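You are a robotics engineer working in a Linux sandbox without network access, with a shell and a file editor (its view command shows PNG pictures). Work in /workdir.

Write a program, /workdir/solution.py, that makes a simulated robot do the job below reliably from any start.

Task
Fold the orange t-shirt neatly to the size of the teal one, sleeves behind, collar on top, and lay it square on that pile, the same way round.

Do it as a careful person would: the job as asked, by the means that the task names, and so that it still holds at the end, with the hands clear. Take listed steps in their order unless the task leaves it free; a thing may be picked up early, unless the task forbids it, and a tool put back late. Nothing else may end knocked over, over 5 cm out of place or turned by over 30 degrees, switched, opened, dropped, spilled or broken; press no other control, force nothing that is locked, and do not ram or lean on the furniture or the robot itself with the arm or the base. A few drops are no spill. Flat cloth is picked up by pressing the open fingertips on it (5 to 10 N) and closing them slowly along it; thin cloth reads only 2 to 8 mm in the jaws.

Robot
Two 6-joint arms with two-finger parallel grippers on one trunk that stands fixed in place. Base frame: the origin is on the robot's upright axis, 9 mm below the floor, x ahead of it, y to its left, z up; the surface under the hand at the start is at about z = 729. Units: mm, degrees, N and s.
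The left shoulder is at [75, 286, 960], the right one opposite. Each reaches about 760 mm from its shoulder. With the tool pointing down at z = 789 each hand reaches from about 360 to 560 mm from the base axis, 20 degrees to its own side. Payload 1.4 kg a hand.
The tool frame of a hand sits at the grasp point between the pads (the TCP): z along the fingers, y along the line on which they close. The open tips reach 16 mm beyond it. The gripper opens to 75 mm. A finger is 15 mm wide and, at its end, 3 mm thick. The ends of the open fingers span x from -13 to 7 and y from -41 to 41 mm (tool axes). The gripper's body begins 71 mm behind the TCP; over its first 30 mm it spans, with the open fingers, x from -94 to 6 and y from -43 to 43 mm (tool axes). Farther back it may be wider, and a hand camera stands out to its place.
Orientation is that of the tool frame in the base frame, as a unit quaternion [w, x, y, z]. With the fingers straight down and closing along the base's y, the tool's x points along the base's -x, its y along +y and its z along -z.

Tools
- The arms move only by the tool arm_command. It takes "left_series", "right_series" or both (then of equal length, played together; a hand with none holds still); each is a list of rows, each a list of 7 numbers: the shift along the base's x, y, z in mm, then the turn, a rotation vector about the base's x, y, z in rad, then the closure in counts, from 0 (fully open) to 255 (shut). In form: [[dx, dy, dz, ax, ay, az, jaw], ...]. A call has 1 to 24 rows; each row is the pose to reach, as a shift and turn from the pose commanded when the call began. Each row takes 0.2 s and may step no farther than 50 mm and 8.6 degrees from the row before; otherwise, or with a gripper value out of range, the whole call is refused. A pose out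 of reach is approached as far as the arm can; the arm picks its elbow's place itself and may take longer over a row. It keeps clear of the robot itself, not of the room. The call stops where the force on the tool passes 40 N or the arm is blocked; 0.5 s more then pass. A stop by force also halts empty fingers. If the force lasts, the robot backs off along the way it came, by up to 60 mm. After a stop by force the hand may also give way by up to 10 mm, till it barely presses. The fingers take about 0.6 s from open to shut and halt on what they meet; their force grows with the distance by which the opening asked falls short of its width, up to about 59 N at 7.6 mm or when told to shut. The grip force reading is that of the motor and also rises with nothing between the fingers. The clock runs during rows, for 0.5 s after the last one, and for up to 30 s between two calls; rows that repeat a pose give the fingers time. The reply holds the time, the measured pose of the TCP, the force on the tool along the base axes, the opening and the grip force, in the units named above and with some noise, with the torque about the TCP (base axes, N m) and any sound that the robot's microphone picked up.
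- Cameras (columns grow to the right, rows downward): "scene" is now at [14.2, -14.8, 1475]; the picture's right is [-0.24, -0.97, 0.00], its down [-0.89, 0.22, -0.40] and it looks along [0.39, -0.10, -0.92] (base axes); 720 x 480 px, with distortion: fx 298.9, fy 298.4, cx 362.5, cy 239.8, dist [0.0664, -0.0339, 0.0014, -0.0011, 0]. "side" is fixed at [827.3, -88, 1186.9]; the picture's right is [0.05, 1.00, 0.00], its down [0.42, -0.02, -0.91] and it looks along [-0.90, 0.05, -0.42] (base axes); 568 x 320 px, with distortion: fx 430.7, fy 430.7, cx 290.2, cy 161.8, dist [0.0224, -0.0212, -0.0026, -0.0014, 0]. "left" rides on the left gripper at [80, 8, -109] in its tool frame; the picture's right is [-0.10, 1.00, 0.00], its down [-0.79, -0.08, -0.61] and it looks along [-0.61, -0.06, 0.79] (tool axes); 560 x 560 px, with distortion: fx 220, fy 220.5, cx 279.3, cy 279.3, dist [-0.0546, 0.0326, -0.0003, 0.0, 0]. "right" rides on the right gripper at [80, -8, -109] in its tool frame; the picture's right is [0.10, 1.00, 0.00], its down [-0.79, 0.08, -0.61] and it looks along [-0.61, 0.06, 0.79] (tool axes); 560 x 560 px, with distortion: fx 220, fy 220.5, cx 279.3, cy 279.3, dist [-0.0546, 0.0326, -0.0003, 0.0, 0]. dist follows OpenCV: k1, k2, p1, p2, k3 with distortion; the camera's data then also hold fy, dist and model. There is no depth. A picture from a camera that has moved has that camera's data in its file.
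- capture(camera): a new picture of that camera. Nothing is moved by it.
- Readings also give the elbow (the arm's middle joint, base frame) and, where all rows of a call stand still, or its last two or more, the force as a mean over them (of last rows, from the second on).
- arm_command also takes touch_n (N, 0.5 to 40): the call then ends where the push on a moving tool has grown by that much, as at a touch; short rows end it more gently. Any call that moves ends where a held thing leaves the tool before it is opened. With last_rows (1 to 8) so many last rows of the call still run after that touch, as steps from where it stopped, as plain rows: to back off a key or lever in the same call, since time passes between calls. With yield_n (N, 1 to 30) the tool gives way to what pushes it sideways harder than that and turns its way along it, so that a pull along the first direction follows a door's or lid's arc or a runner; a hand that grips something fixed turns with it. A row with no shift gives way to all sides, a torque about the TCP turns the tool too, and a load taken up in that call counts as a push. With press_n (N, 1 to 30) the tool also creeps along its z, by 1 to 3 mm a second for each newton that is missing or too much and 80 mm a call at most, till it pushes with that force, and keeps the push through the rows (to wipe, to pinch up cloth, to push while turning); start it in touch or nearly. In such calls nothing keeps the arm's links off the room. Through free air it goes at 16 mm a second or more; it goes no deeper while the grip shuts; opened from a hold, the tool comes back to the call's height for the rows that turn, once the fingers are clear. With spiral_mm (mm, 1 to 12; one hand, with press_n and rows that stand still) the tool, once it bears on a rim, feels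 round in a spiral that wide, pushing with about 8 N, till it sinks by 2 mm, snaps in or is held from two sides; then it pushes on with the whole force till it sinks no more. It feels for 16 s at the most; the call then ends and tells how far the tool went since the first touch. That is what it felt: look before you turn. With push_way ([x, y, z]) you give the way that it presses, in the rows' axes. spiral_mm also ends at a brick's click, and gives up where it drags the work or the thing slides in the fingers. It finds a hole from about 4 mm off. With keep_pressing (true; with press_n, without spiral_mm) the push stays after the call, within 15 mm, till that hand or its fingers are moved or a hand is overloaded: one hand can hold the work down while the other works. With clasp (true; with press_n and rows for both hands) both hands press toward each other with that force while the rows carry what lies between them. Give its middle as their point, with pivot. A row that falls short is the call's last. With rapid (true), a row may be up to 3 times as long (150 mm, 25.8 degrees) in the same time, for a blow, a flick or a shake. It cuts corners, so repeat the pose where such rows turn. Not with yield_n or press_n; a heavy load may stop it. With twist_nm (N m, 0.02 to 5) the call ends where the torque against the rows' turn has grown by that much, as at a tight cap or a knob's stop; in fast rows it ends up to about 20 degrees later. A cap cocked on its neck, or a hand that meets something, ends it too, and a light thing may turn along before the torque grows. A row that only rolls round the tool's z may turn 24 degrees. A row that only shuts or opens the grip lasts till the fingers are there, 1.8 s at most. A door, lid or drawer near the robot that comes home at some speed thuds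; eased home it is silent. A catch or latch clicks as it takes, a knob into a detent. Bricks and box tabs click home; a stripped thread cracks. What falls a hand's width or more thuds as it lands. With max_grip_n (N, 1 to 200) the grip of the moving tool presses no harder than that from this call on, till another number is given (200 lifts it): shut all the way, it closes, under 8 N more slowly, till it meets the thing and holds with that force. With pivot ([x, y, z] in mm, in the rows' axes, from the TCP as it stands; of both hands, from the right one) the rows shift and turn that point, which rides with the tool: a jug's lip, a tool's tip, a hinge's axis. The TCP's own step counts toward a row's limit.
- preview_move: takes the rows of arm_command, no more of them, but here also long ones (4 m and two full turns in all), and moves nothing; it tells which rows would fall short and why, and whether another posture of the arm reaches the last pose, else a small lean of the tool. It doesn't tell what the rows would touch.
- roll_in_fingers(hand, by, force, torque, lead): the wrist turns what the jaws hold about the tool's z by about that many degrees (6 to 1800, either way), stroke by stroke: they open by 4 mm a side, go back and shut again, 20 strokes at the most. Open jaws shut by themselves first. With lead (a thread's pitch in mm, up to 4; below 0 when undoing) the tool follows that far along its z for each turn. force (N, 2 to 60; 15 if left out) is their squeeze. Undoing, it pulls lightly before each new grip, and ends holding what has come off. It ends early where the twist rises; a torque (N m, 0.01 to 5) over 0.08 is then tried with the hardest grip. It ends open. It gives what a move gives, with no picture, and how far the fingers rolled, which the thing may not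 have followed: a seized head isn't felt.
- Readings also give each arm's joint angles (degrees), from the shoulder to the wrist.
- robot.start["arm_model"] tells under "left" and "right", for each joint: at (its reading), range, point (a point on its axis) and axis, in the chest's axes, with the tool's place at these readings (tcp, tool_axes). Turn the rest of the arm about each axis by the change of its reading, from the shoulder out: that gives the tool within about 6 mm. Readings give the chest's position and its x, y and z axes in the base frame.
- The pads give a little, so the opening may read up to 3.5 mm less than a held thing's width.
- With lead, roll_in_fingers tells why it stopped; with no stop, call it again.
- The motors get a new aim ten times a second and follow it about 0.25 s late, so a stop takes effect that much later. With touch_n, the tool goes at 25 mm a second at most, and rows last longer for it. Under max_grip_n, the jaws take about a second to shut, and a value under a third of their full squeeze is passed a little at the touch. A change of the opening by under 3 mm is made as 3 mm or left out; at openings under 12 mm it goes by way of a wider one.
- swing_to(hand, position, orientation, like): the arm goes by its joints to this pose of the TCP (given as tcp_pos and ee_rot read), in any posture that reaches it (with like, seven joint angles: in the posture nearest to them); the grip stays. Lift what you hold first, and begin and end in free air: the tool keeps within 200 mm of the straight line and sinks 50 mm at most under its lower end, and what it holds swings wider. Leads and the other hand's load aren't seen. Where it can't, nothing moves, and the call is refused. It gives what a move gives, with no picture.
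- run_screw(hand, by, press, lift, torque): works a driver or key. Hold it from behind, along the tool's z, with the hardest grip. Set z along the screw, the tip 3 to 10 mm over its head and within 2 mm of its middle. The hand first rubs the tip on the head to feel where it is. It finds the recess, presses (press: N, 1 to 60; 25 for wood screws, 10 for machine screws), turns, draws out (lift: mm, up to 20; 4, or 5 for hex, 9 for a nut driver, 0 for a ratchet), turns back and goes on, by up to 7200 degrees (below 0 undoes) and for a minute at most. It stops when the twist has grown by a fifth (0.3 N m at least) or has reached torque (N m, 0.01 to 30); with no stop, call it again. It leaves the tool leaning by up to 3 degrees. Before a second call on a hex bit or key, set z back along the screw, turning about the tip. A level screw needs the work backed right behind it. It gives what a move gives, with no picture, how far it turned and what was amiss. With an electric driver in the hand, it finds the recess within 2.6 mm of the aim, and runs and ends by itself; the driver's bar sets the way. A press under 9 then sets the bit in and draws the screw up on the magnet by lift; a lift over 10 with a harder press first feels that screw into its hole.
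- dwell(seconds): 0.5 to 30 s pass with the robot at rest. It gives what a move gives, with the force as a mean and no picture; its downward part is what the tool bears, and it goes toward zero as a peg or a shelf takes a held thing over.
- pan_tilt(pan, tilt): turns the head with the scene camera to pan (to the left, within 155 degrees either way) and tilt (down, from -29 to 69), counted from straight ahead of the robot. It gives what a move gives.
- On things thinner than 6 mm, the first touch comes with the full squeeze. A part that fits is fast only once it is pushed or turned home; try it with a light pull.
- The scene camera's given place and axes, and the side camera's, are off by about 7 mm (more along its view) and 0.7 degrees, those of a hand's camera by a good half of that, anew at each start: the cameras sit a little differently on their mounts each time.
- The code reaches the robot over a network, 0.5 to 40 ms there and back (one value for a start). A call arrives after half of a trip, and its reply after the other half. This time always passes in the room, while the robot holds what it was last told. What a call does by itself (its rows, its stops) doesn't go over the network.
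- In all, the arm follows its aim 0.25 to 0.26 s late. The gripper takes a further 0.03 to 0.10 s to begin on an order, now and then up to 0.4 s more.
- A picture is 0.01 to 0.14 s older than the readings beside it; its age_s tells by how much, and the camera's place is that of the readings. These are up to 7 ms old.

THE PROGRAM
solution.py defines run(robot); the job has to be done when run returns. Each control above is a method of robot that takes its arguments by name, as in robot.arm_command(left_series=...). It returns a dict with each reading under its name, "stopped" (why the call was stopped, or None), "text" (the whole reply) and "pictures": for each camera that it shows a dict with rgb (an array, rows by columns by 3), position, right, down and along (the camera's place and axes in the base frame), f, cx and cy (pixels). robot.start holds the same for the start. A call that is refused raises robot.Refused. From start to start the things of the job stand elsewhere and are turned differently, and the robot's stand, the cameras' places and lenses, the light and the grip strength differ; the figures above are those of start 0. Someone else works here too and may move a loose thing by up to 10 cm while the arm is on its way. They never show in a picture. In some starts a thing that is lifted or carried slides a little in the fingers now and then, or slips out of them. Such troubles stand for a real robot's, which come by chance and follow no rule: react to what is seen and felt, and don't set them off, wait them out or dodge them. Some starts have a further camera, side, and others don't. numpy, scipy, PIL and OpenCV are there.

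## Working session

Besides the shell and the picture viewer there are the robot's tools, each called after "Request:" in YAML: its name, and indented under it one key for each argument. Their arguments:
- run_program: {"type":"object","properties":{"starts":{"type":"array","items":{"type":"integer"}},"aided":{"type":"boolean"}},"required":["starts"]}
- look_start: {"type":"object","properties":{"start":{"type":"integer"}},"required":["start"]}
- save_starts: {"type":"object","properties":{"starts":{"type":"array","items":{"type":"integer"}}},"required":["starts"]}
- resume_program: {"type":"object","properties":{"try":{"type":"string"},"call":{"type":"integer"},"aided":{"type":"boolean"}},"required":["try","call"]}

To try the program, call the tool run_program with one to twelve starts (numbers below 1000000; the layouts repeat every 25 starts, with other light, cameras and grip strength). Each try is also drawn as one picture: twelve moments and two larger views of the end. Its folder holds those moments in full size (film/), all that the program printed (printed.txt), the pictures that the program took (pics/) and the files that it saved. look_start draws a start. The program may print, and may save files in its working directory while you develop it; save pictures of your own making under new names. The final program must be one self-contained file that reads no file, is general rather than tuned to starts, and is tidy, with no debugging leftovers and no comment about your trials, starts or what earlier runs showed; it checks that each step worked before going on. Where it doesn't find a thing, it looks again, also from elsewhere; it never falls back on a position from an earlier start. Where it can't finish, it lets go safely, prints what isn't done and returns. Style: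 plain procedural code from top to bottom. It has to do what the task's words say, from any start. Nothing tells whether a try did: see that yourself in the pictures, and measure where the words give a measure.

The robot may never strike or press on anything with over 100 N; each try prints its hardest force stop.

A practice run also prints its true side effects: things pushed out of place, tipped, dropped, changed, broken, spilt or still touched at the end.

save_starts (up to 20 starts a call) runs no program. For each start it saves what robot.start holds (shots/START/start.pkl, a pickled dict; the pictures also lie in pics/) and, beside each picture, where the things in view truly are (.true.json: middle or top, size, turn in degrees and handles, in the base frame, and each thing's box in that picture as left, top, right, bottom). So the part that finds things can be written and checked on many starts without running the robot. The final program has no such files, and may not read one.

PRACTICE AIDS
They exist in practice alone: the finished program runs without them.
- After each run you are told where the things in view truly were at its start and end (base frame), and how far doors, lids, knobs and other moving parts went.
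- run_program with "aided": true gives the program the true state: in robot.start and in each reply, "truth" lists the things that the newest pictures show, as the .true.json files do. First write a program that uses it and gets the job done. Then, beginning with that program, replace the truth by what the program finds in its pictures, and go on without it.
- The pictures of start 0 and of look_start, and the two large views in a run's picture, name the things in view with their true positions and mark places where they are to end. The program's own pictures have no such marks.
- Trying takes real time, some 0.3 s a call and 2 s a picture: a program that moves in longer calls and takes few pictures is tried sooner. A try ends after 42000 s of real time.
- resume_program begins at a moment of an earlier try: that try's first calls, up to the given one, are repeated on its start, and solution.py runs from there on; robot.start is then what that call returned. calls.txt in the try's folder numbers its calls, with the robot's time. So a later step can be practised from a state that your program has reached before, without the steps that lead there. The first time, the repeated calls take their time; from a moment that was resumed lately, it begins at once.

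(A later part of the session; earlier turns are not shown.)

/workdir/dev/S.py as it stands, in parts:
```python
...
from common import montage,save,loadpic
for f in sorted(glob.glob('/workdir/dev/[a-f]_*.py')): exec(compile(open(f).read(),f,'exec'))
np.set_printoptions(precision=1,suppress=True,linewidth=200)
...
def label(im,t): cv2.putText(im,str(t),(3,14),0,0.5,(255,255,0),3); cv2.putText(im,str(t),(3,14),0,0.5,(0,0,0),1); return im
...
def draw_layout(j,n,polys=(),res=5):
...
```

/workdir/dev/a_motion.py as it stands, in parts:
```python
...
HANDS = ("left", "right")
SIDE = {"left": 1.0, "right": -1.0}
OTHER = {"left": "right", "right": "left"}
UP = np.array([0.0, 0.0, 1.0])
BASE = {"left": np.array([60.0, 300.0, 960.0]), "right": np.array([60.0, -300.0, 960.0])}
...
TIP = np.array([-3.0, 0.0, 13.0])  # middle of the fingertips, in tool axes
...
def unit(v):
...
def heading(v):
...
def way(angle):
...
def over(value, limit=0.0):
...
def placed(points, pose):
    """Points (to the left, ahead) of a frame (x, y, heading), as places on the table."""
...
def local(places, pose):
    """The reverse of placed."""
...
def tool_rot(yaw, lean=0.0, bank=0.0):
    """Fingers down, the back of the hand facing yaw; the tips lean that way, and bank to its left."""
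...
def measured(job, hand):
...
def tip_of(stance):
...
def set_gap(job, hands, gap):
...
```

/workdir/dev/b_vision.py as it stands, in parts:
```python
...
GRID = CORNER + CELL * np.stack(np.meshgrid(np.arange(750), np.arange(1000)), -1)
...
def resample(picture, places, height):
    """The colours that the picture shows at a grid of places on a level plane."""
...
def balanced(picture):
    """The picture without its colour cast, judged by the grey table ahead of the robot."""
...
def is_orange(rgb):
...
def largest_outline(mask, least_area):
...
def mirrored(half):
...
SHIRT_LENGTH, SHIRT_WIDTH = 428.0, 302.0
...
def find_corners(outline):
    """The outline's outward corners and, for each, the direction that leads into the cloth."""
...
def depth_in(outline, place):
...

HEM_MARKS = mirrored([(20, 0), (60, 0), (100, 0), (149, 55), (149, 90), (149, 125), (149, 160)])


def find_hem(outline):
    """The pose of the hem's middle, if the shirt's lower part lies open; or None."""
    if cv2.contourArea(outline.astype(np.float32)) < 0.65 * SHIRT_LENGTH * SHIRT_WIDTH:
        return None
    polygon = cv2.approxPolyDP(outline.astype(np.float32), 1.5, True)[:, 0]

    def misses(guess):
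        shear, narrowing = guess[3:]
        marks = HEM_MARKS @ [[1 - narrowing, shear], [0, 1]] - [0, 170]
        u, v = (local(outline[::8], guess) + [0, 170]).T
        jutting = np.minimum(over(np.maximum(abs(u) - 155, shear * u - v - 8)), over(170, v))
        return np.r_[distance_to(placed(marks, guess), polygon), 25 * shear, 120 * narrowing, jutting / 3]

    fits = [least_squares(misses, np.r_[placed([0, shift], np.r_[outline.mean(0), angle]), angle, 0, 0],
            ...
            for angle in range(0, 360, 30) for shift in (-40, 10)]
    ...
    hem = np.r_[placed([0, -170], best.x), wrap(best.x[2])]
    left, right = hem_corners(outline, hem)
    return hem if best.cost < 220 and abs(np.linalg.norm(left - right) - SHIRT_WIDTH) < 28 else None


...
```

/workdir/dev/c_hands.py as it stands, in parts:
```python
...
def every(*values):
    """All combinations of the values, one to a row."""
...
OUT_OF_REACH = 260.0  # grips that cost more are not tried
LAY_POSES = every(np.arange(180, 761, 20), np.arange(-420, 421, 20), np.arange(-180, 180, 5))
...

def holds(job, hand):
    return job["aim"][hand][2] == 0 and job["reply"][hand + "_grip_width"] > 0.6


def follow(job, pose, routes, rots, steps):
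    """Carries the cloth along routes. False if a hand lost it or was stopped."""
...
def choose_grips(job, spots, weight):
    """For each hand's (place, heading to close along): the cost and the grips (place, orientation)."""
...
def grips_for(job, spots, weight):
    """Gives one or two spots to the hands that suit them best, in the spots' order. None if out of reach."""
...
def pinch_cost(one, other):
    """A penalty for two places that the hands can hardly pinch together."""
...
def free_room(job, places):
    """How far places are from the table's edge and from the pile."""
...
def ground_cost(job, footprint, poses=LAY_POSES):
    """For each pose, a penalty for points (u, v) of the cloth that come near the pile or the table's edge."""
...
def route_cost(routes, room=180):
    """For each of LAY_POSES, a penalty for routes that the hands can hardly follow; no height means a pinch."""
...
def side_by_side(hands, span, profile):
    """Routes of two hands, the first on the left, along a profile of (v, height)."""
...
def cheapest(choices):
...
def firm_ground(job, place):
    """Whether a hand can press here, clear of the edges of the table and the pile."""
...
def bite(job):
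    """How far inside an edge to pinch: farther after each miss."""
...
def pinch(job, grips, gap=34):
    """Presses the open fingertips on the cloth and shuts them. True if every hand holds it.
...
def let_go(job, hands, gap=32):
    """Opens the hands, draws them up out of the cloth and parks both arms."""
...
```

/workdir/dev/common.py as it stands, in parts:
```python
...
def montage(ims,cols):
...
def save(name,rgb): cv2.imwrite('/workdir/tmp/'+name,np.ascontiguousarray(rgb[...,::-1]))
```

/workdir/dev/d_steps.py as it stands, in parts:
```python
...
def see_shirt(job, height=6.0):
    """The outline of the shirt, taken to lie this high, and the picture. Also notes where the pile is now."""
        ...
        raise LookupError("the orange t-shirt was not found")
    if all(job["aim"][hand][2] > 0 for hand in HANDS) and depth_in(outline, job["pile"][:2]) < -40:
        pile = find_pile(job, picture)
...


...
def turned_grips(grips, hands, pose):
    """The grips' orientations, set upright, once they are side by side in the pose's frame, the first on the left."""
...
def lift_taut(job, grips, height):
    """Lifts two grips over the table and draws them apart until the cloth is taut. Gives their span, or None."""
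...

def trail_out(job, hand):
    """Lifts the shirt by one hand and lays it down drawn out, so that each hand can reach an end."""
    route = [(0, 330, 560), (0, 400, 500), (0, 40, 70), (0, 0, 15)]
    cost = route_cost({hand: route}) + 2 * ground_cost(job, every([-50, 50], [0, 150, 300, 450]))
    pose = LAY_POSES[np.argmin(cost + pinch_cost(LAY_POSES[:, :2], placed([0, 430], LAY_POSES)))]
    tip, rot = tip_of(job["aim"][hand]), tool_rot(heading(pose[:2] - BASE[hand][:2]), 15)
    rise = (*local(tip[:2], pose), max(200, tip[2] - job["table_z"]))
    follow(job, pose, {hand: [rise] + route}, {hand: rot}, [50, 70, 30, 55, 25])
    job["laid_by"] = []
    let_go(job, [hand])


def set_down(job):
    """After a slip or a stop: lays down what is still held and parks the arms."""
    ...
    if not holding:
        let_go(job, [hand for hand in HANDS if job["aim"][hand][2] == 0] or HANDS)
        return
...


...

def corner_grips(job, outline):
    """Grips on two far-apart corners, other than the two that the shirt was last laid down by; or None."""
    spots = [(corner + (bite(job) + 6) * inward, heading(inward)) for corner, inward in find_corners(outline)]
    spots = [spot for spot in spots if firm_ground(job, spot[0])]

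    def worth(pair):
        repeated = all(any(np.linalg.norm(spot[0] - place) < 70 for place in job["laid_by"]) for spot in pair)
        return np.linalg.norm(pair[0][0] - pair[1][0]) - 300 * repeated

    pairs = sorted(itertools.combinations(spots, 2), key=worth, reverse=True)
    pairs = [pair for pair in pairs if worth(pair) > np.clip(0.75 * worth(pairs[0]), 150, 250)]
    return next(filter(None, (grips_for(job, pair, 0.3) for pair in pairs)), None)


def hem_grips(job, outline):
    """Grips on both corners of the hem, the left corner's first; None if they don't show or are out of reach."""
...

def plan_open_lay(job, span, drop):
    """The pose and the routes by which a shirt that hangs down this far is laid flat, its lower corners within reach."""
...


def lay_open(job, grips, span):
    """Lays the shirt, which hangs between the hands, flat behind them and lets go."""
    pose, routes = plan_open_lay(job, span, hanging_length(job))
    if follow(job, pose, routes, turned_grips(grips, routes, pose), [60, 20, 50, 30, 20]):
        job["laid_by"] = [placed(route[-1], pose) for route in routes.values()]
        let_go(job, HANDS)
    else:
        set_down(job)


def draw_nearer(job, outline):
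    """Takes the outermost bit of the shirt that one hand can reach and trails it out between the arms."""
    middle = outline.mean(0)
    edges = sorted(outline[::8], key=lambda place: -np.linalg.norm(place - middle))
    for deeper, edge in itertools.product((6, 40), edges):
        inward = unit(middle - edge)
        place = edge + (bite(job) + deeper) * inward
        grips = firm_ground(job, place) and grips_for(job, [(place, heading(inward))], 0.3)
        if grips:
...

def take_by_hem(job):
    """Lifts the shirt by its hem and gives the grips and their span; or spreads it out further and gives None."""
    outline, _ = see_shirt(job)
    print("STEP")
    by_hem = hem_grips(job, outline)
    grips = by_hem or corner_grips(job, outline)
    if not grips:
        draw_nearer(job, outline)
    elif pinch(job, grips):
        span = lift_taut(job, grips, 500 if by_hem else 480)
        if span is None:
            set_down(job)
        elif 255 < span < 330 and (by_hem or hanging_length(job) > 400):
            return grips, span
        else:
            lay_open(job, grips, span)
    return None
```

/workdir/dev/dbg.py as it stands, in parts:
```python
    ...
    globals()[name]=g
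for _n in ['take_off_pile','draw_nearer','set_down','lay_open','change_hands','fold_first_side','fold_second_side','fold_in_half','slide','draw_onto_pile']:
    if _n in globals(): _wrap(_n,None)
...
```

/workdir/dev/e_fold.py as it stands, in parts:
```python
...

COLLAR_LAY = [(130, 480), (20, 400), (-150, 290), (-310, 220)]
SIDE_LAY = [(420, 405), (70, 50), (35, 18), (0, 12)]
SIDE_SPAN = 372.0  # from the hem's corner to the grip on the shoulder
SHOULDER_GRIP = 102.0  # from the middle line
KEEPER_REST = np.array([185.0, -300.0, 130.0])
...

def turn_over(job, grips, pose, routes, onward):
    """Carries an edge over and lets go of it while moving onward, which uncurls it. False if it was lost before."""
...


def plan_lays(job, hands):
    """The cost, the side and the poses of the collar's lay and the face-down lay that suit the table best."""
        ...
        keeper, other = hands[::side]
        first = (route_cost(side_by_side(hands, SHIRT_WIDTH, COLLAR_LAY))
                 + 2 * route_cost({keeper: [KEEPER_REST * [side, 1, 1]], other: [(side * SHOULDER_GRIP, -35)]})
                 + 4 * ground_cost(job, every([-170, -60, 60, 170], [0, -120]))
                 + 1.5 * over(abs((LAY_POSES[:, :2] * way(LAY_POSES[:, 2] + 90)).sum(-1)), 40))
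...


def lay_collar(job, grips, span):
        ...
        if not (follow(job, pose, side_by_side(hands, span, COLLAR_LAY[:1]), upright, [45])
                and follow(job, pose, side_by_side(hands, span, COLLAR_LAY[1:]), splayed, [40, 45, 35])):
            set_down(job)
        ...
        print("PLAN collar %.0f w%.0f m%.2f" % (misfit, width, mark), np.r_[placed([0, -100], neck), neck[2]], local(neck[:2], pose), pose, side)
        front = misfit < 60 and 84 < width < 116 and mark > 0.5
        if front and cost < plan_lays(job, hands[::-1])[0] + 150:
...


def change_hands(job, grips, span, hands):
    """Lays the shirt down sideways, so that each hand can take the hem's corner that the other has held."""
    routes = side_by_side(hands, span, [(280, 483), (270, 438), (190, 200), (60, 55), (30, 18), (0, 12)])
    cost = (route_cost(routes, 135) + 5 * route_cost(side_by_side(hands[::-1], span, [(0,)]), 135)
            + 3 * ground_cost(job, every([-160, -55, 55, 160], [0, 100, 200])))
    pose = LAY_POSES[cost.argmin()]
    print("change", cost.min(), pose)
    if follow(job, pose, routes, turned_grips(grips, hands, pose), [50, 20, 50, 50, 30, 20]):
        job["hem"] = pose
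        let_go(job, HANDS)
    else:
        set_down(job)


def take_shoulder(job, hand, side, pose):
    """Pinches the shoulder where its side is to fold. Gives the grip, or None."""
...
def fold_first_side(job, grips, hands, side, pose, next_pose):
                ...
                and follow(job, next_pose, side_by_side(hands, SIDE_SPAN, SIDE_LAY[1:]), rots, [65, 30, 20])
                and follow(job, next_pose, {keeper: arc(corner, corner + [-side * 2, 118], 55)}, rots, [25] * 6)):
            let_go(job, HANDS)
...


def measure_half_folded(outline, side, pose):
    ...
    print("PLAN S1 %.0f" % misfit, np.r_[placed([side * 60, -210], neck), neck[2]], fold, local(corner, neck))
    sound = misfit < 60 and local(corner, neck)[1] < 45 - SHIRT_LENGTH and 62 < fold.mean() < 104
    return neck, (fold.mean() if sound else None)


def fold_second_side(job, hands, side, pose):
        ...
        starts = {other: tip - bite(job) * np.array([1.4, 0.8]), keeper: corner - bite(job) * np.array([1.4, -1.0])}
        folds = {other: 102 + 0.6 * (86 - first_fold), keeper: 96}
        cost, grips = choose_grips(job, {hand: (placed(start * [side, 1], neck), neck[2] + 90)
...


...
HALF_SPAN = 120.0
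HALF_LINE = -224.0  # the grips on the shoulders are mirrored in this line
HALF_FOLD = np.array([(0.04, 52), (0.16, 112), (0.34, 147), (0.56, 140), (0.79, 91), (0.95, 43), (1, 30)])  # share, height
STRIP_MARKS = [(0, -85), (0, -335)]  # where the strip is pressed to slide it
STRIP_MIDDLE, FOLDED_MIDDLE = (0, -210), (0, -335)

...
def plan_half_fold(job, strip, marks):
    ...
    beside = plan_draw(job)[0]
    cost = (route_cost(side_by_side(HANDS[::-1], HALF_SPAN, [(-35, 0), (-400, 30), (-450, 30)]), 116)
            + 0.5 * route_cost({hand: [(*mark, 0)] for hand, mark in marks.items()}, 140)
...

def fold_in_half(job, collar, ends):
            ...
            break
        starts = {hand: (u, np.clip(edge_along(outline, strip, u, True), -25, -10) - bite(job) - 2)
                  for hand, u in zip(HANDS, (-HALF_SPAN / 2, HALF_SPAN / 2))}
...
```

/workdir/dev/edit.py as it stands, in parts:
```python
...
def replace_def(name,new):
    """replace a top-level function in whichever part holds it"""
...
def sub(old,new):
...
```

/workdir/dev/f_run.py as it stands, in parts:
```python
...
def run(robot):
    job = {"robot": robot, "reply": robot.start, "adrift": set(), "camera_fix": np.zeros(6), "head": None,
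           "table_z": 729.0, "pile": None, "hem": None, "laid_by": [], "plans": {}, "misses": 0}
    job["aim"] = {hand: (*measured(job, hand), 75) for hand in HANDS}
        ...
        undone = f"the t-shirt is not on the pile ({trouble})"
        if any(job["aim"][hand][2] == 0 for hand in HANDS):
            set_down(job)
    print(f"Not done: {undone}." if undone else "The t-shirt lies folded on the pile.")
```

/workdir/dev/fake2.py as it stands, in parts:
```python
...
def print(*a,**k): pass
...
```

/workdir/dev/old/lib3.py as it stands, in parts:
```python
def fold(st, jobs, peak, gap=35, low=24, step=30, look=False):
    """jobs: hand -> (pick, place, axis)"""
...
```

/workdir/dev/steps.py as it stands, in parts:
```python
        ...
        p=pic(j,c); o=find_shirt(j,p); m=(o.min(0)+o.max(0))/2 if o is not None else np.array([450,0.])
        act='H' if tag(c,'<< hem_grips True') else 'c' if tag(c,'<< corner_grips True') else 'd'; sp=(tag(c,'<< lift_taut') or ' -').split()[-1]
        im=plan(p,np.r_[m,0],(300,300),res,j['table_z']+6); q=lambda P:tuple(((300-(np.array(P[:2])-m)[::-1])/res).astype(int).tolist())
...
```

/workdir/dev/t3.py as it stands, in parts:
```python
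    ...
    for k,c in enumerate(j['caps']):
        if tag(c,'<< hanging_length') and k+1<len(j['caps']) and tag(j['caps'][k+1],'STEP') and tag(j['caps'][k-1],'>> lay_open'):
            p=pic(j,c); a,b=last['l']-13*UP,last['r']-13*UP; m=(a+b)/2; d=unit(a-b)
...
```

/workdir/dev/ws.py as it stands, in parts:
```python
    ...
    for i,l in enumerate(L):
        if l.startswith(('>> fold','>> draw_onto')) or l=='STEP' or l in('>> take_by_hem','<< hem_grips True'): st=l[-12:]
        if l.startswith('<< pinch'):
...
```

View /workdir/tmp/m.png

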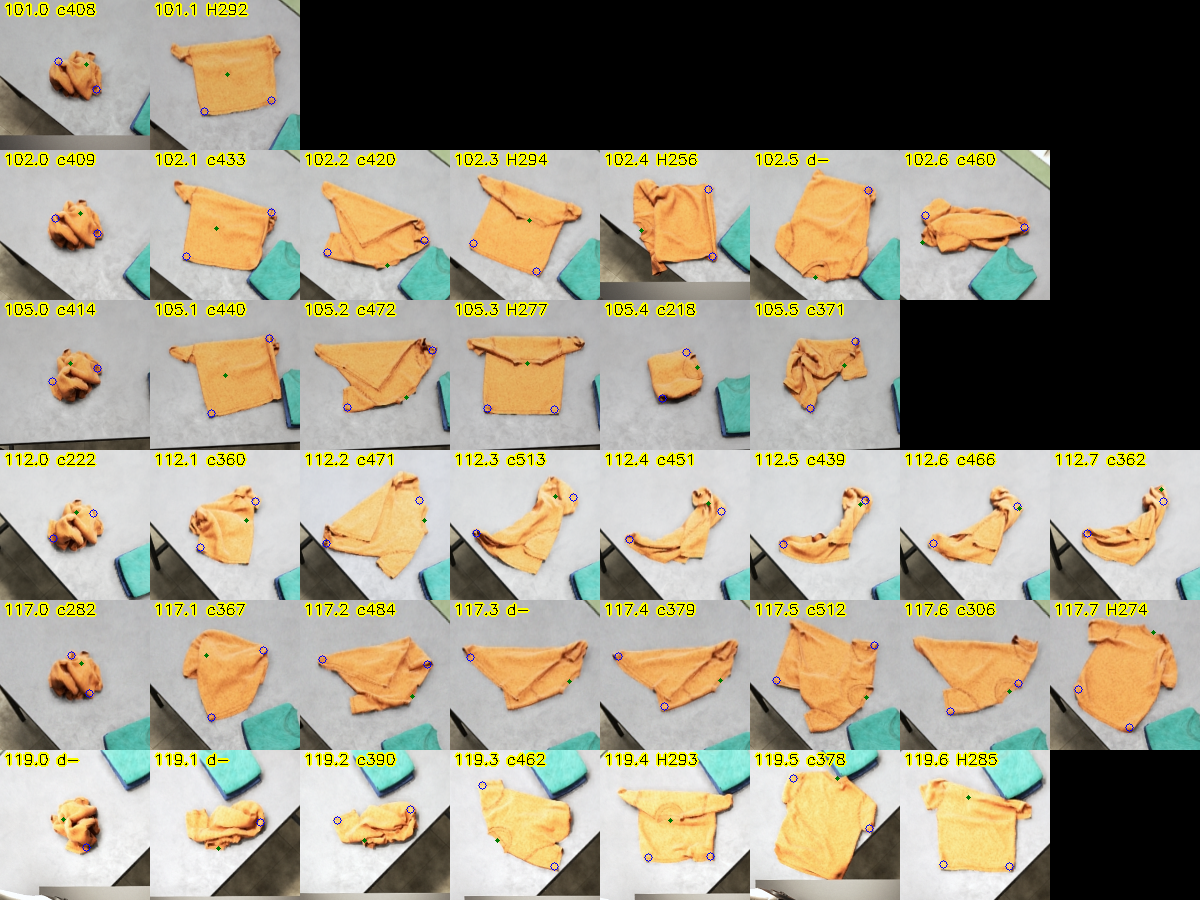

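```bash
cd /workdir/dev; cat > /tmp/e1.py <<'EOF'
import sys; sys.path.insert(0,'/workdir/dev')
from edit import *
sub('''HEM_MARKS = mirrored([(20, 0), (60, 0), (100, 0), (149, 55), (149, 90), (149, 125), (149, 160)])


''','')
replace_def('find_hem','''
def lower_corners(outline, down):
    """Both ends of the edge that lies farthest this way, or, if that is no whole edge, the farthest point alone."""
    ends = outline[np.argmax(outline @ way(down + np.array([-35, 35])).T, 0)]
    if np.linalg.norm(ends[0] - ends[1]) < 235 or min(bulge(outline, ends)) < -20:
        return outline[[np.argmax(outline @ way(down))]]
    return outline[np.argmax(outline @ way(heading(ends[0] - ends[1]) + np.array([45, 135])).T, 0)]
''')
replace_def('hem_corners','''
def bulge(outline, ends):
    """How far the outline stands out beyond the straight line between two of its points."""
    return [depth_in(outline, place) for place in np.linspace(*ends, 9)]
''')
replace_def('hanging_length','''
def hanging_outline(job, span):
    """The outline of the hanging shirt: x down from the hands, y toward the left one."""
    left, right = (tip_of(measured(job, hand)) for hand in HANDS)
    middle, (drop, across) = (left + right) / 2, np.moveaxis(GRID, -1, 0)
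    view = resample(look(job), middle[:2] + across[..., None] * unit(left - right)[:2], middle[2] - drop)
    outline = largest_outline(is_orange(view) & (drop > 0) & (drop < 450) & (abs(across) < span / 2 + 100), 15000)
    return every([0, 330], [-150, 150])[[0, 1, 3, 2]] if outline is None else outline
''')
replace_def('corner_grips','''
def corner_grips(job, outline):
    """Grips on two far-apart corners, by preference on such as hung low before; or None."""
    spots = [(corner + (bite(job) + 6) * inward, heading(inward)) for corner, inward in find_corners(outline)]
    spots = [spot for spot in spots if firm_ground(job, spot[0])]
    down = np.zeros(2) if job["down"] is None else way(job["down"])

    def length(pair):
        return np.linalg.norm(pair[0][0] - pair[1][0])

    pairs = list(itertools.combinations(spots, 2))
    pairs = [pair for pair in pairs if length(pair) > np.clip(0.75 * max(map(length, pairs)), 150, 250)]
    pairs.sort(key=lambda pair: length(pair) + max(place @ down for place, _ in pair), reverse=True)
    return next(filter(None, (grips_for(job, pair, 0.3) for pair in pairs)), None)
''')
replace_def('hem_grips','''
def lower_grips(job, outline, kept):
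    """Grips on what hung lowest before the shirt was laid down, or None; and whether they may be on the hem."""
    if job["down"] is None or job["misses"] > 3:
        return None, False
    corners = lower_corners(outline, job["down"])
    if kept:
        corners = corners[[np.argmax(corners @ way(job["down"]))]]
        near = outline[np.linalg.norm(outline - corners, axis=-1) < 45]
        inwards, orders = heading(near.mean(0) - corners - 3 * way(job["down"])), [[OTHER[hand] for hand in kept]]
    else:
        inwards, orders = heading(corners[0] - corners[-1]) - np.array([135, 45]), itertools.permutations(HANDS)
    spots = list(zip(corners + (bite(job) + 8) * way(inwards), inwards))
    choices = [choose_grips(job, dict(zip(hands, spots)), 0.3) for hands in orders if len(hands) == len(corners)]
    choices = [(cost + (0 if kept else 2 * plan_lays(job, tuple(grips))[0]), grips)
               for cost, grips in choices if cost < OUT_OF_REACH]
    if not choices or not all(firm_ground(job, place) for place, _ in spots):
        return None, False
    return cheapest(choices)[1], not kept and max(bulge(outline, corners)) < 30
''')
replace_def('plan_open_lay','''
def plan_open_lay(job, span, outline, corners, keeper):
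    """The pose and the routes by which the hanging shirt is laid flat with these of its corners within reach."""
    drop, choices = outline[:, 0].max(), []
    profile = [(drop + 45, drop + 60), (drop + 35, drop + 15), (60, 55), (30, 18), (0, 12)]
    footprint = np.r_[outline[::len(outline) // 20 + 1], [outline.mean(0), (0, span / 2), (0, -span / 2)]]
    for hands in itertools.permutations(HANDS):
        to_frame = np.array([[0, 1], [SIDE[hands[0]], 0]])
        routes = side_by_side(hands, span, profile)
        ends = [placed(corner, LAY_POSES) for corner in corners @ to_frame]
        cost = (route_cost(routes) + 5 * ground_cost(job, footprint @ to_frame)
                + sum(3 * over(80, free_room(job, end)) for end in ends))
        if keeper:
            cost += 2 * route_cost({keeper: routes[keeper][-1:], OTHER[keeper]: corners @ to_frame})
        else:
            cost += 2 * pinch_cost(*ends)
        choices.append((cost.min(), LAY_POSES[cost.argmin()], routes))
    return cheapest(choices)[1:]
''')
replace_def('lay_open','''
def lay_open(job, grips, span):
    """Lays the hanging shirt flat. If only one corner hangs low, the hand that is farther from it keeps its hold."""
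    outline, keeper = hanging_outline(job, span), None
    corners = lower_corners(outline, 0)
    if len(corners) == 1:
        keeper = "right" if corners[0, 1] > 0 else "left"
        if job["keepers"][-2:] == [keeper, keeper]:
            keeper = OTHER[keeper]
    job["keepers"].append(keeper)
    pose, routes = plan_open_lay(job, span, outline, corners, keeper)
    print("PLAN open", pose, corners.ravel(), keeper)
    if follow(job, pose, routes, turned_grips(grips, routes, pose), [60, 20, 50, 30, 20]):
        job["down"] = pose[2]
        let_go(job, [hand for hand in HANDS if hand != keeper])
    else:
        set_down(job)
''')
replace_def('trail_out','''
def trail_out(job, hand):
    """Lifts the shirt by one hand and, keeping hold, lays it drawn out so that the other hand can reach its end."""
    route = [(0, 330, 560), (0, 400, 500), (0, 40, 70), (0, 0, 40)]
    cost = (route_cost({hand: route}) + 2 * ground_cost(job, every([-50, 50], [0, 150, 300, 450]))
            + route_cost({hand: 2 * route[-1:], OTHER[hand]: [(0, 320), (0, 450)]}))
    pose = LAY_POSES[cost.argmin()]
    tip, rot = tip_of(job["aim"][hand]), tool_rot(heading(pose[:2] - BASE[hand][:2]), 15)
    rise = (*local(tip[:2], pose), max(200, tip[2] - job["table_z"]))
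    job["down"] = pose[2]
    if not follow(job, pose, {hand: [rise] + route}, {hand: rot}, [50, 70, 30, 55, 25]):
        let_go(job, [hand])
''')
replace_def('take_by_hem','''
def take_by_hem(job):
    """Lifts the shirt by its hem and gives the grips and their span; or spreads it out further and gives None."""
    outline, _ = see_shirt(job)
    print("STEP")
    kept = {hand: (tip_of(job["aim"][hand])[:2], job["aim"][hand][1]) for hand in shut_hands(job)}
    grips, by_hem = lower_grips(job, outline, kept)
    if kept and not grips:
        let_go(job, kept)
        return None
    grips = grips or corner_grips(job, outline)
    if not grips:
        draw_nearer(job, outline)
    elif pinch(job, grips):
        grips.update(kept)
        job["down"] = None
        span = lift_taut(job, grips, 500 if by_hem else 480)
        if span is None:
            set_down(job)
        elif by_hem and 255 < span < 330:
            return grips, span
        else:
            lay_open(job, grips, span)
    return None
''')
sub('''def holds(job, hand):''','''def shut_hands(job):
    return [hand for hand in HANDS if job["aim"][hand][2] == 0]


def holds(job, hand):''')
sub('let_go(job, [hand for hand in HANDS if job["aim"][hand][2] == 0] or HANDS)','let_go(job, shut_hands(job) or HANDS)')
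sub('if all(job["aim"][hand][2] > 0 for hand in HANDS) and depth_in','if not shut_hands(job) and depth_in')
sub('"hem": None, "laid_by": [],','"down": None, "keepers": [],')
sub('''        if any(job["aim"][hand][2] == 0 for hand in HANDS):
            set_down(job)
''','''        if shut_hands(job):
            set_down(job)
    if shut_hands(job):
        let_go(job, shut_hands(job))
''')
# collar lay
sub('COLLAR_LAY = [(130, 480), (20, 400), (-150, 290), (-310, 220)]','COLLAR_LAY = [(130, 490), (55, 420), (-50, 380), (-150, 330), (-240, 272), (-310, 220)]')
sub('splayed, [40, 45, 35])','splayed, [35, 40, 40, 40, 35])')
sub('first = (route_cost(side_by_side(hands, SHIRT_WIDTH, COLLAR_LAY))','first = (0.7 * route_cost(side_by_side(hands, SHIRT_WIDTH, COLLAR_LAY))')
sub('every([-170, -60, 60, 170], [0, -120]))','np.r_[every([-170, -60, 60, 170], [0, -120]), every([-120, 0, 120], [70])])')
sub('84 < width < 116','72 < width < 116')
replace_def('change_hands','''
def change_hands(job, grips, span, hands):
    """Lays the shirt down sideways, so that each hand can take the hem's corner that the other has held."""
    routes = side_by_side(hands, span, [(280, 483), (270, 438), (190, 200), (60, 55), (30, 22), (0, 14)])
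    cost = (route_cost(routes, 135) + 5 * route_cost(side_by_side(hands[::-1], span, [(0,)]), 135)
            + 3 * ground_cost(job, every([-160, -55, 55, 160], [-30, 100, 200])))
    pose = LAY_POSES[cost.argmin()]
    print("change", cost.min(), pose)
    rots = turned_grips(grips, hands, pose)
    if follow(job, pose, routes, rots, [50, 20, 50, 50, 30, 20]):
        job["down"] = pose[2] + 180
        let_slip(job, pose, routes, rots, [0, -45, 4])
    else:
        set_down(job)
''')
replace_def('turn_over','''
def let_slip(job, pose, routes, rots, onward):
    """Lets go of an edge at the end of the routes while moving onward, which uncurls it."""
    set_gap(job, HANDS, 20)
    follow(job, pose, {hand: np.add(route[-1], onward) + np.outer([0, 40], UP) for hand, route in routes.items()}, rots, [15, 25])
    let_go(job, HANDS, 20)


def turn_over(job, grips, pose, routes, onward):
    """Carries an edge over and lets go of it. False if it was lost before."""
    rots = {hand: rot for hand, (_, rot) in grips.items()}
    done = follow(job, pose, routes, rots, [28] * len(routes["left"]))
    if done:
        let_slip(job, pose, routes, rots, onward)
    else:
        let_go(job, HANDS, 20)
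    return done
''')
# sizes
sub('SHOULDER_GRIP = 102.0','SHOULDER_GRIP = 99.0')
sub('[-side * 2, 118]','[-side * 2, 120]')
sub('folds = {other: 102 + 0.6 * (86 - first_fold), keeper: 96}','folds = {other: 98 + 0.6 * (84 - first_fold), keeper: 95}')
sub('62 < fold.mean() < 104','60 < fold.mean() < 104')
sub('HALF_LINE = -224.0','HALF_LINE = -234.0')
sub('-25, -10) - bite(job) - 2)','-25, -10) - bite(job) - 5)')
sub('[(-35, 0), (-400, 30), (-450, 30)]','[(-38, 0), (-425, 30), (-470, 30)]')
sub('(0, -210), (0, -335)','(0, -210), (0, -345)')
EOF
python3 /tmp/e1.py; cat > t4.py <<'EOF'
from S import *
D=pickle.load(open('/tmp/hang.pkl','rb')); L=pickle.load(open('layouts.pkl','rb')); ims=[]; O=[]
import time
for n,p,a,b,laid in D:
    look=lambda j:balanced(p); measured=lambda j,h:((a if h=='left' else b)-tool_rot(0)@TIP,tool_rot(0))
    span=np.linalg.norm(a-b)-10; o=hanging_outline({},span); c=lower_corners(o,0); lo=-laid[:,::-1]*[1,-1]; c2=lower_corners(lo,0); O.append((span,o))
    im=np.full((110,130,3),255,np.uint8); px=lambda P:np.round(np.c_[325-P[:,1],P[:,0]+60]/5).astype(np.int32)
    cv2.fillPoly(im,[px(o)],(255,190,120)); cv2.polylines(im,[px(lo)],True,(0,0,255))
    for q in px(c): cv2.circle(im,q.tolist(),5,(255,0,0))
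    for q in px(c2): cv2.circle(im,q.tolist(),2,(0,0,255),-1)
    ims.append(label(im,'%d %s'%(n,'%.0f'%max(bulge(lo,c2)) if len(c2)==2 else '')))
pickle.dump(O,open('hang_outlines.pkl','wb')); save('m.png',montage(ims,10))
EOF
python3 t4.py
```

```text
Traceback (most recent call last):
  File "/workdir/dev/t4.py", line 6, in <module>
    span=np.linalg.norm(a-b)-10; o=hanging_outline({},span); c=lower_corners(o,0); lo=-laid[:,::-1]*[1,-1]; c2=lower_corners(lo,0); O.append((span,o))
                                   ~~~~~~~~~~~~~~~^^^^^^^^^
  File "/workdir/dev/d_steps.py", line 149, in hanging_outline
    left, right = (tip_of(measured(job, hand)) for hand in HANDS)
    ^^^^^^^^^^^
  File "/workdir/dev/d_steps.py", line 149, in <genexpr>
    left, right = (tip_of(measured(job, hand)) for hand in HANDS)
                          ~~~~~~~~^^^^^^^^^^^
  File "/workdir/dev/a_motion.py", line 153, in measured
    w, x, y, z = job["reply"][hand + "_ee_rot"]
                 ~~~^^^^^^^^^
KeyError: 'reply'
```

View /workdir/tmp/m.png

```text
The path /workdir/tmp/m.png does not exist. Please provide a valid path.
```

```bash
cd /workdir/dev; sed -i "1s/.*/exec(open('S.py').read())/" t4.py; python3 t4.py
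```

```text
(no output)
```

View /workdir/tmp/m.png

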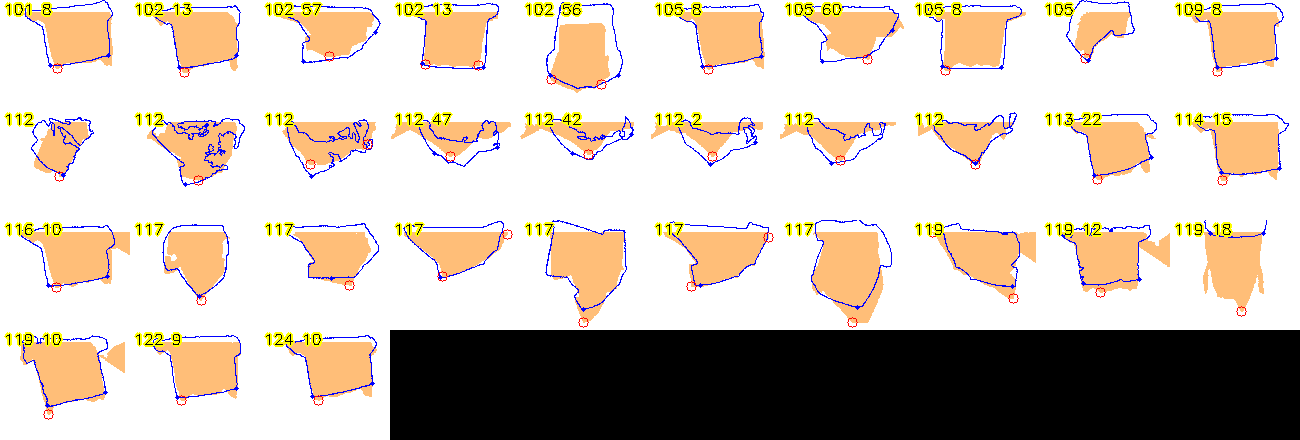

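```bash
cd /workdir/dev; cat > /tmp/e2.py <<'EOF'
import sys; sys.path.insert(0,'/workdir/dev')
from edit import *
sub('def lower_corners(outline, down):','def lower_corners(outline, down, notch):')
sub('min(bulge(outline, ends)) < -20','min(bulge(outline, ends)) < -notch')
sub('lower_corners(outline, 0)','lower_corners(outline, 0, 40)')
sub('''    outline = largest_outline(is_orange(view) & (drop > 0) & (drop < 450) & (abs(across) < span / 2 + 100), 15000)
''','''    mask = is_orange(view) & (drop > 0) & (drop < 430) & (abs(across) < span / 2 + 50)
    outline = largest_outline(ndimage.binary_opening(mask, iterations=12), 15000)
''')
sub('''    corners = lower_corners(outline, job["down"])
    if kept:
        corners = corners[[np.argmax(corners @ way(job["down"]))]]
''','''    corners = lower_corners(outline, job["down"], 20)
    if len(corners) + len(kept) != 2:
        return None, False
    if kept:
''')
sub(' for hands in orders if len(hands) == len(corners)]',' for hands in orders]')
EOF
python3 /tmp/e2.py; sed -i 's/lower_corners(o,0)/lower_corners(o,0,40)/; s/lower_corners(lo,0)/lower_corners(lo,0,20)/' t4.py; python3 t4.py
```

```text
(no output)
```

View /workdir/tmp/m.png

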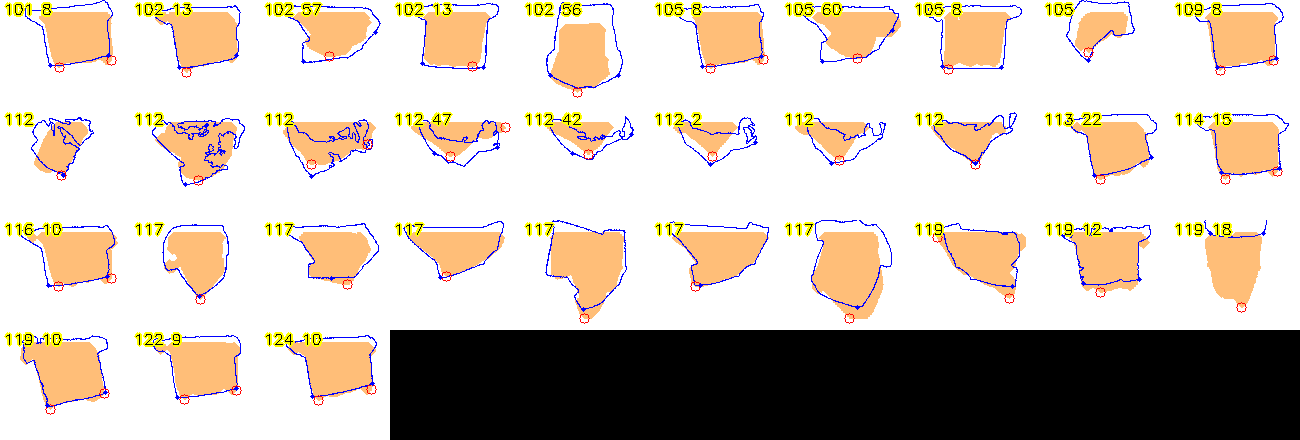

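```bash
cd /workdir/dev; cat > /tmp/e3.py <<'EOF'
import sys; sys.path.insert(0,'/workdir/dev')
from edit import *
replace_def('lower_corners','''
def farthest(outline, headings):
    """The outline's farthest point in each of these directions."""
    return outline[np.argmax(outline @ way(headings).T, 0)]


def lower_corners(outline, down):
    """Both ends of the edge that lies farthest this way, or, if that is no whole edge, the farthest point alone."""
    ends = farthest(outline, [down - 35, down + 35])
    if np.linalg.norm(ends[0] - ends[1]) < 235 or min(bulge(outline, ends)) < -20:
        return farthest(outline, [down])
    return farthest(outline, heading(ends[0] - ends[1]) + np.array([45, 135]))
''')
sub('lower_corners(outline, job["down"], 20)','lower_corners(outline, job["down"])')
sub('iterations=12','iterations=8')
replace_def('plan_open_lay','''
def plan_open_lay(job, span, outline):
    """The pose and the routes by which the hanging shirt is laid flat with its lower corners within reach."""
    drop, choices = outline[:, 0].max(), []
    profile = [(drop + 45, drop + 70), (drop + 35, drop + 25), (60, 55), (30, 18), (0, 12)]
    footprint = np.r_[outline[::len(outline) // 20 + 1], [outline.mean(0), (0, span / 2), (0, -span / 2)]]
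    for hands in itertools.permutations(HANDS):
        to_frame = np.array([[0, 1], [SIDE[hands[0]], 0]])
        routes = side_by_side(hands, span, profile)
        ends = [placed(corner, LAY_POSES) for corner in 1.05 * farthest(outline, [-40, 40]) @ to_frame]
        cost = (route_cost(routes) + 5 * ground_cost(job, footprint @ to_frame) + 2 * pinch_cost(*ends)
                + sum(3 * over(80, free_room(job, end)) for end in ends))
        choices.append((cost.min(), LAY_POSES[cost.argmin()], routes))
    return cheapest(choices)[1:]
''')
replace_def('lay_open','''
def lay_open(job, grips, span):
    """Lays the hanging shirt flat. If only one corner hung low, the hand that is farther from it keeps its hold."""
    pose, routes = plan_open_lay(job, span, hanging_outline(job, span))
    if not follow(job, pose, routes, turned_grips(grips, routes, pose), [60, 20, 50, 30, 20]):
        set_down(job)
        return
    corners, keeper = lower_corners(see_shirt(job)[0], pose[2]), None
    if len(corners) == 1:
        keeper = max(HANDS, key=lambda hand: np.linalg.norm(placed(routes[hand][-1], pose) - corners[0]))
        if job["keepers"][-2:] == [keeper, keeper]:
            keeper = OTHER[keeper]
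    print("PLAN open", pose, corners.ravel(), keeper)
    job["keepers"].append(keeper)
    job["down"] = pose[2]
    let_go(job, [hand for hand in HANDS if hand != keeper])
''')
EOF
python3 /tmp/e3.py; sed -i 's/c=lower_corners(o,0,40)/c=farthest(o,[-40,40])/; s/lower_corners(lo,0,20)/lower_corners(lo,0)/' t4.py; python3 t4.py; cat > t2.py <<'EOF'
from S import *
import time
L=pickle.load(open('layouts.pkl','rb')); O=pickle.load(open('hang_outlines.pkl','rb')); ims=[]
for k in eval(sys.argv[1]):
  span,o=O[k]
  for n in (0,1,2,6,9,10,11,12,17,19,20,21):
    j=L[n]; t=time.time(); p,r=plan_open_lay(j,span,o); f=np.array([[0,1],[SIDE[list(r)[0]],0]])
    ims.append(draw_layout(j,'%d %s %.1fs'%(n,list(r)[0][0],time.time()-t),[(placed(o@f,p),(255,120,0))],res=7))
save('m.png',montage(ims,6))
EOF
python3 t2.py "[0,23,24]"
```

```text
(no output)
```

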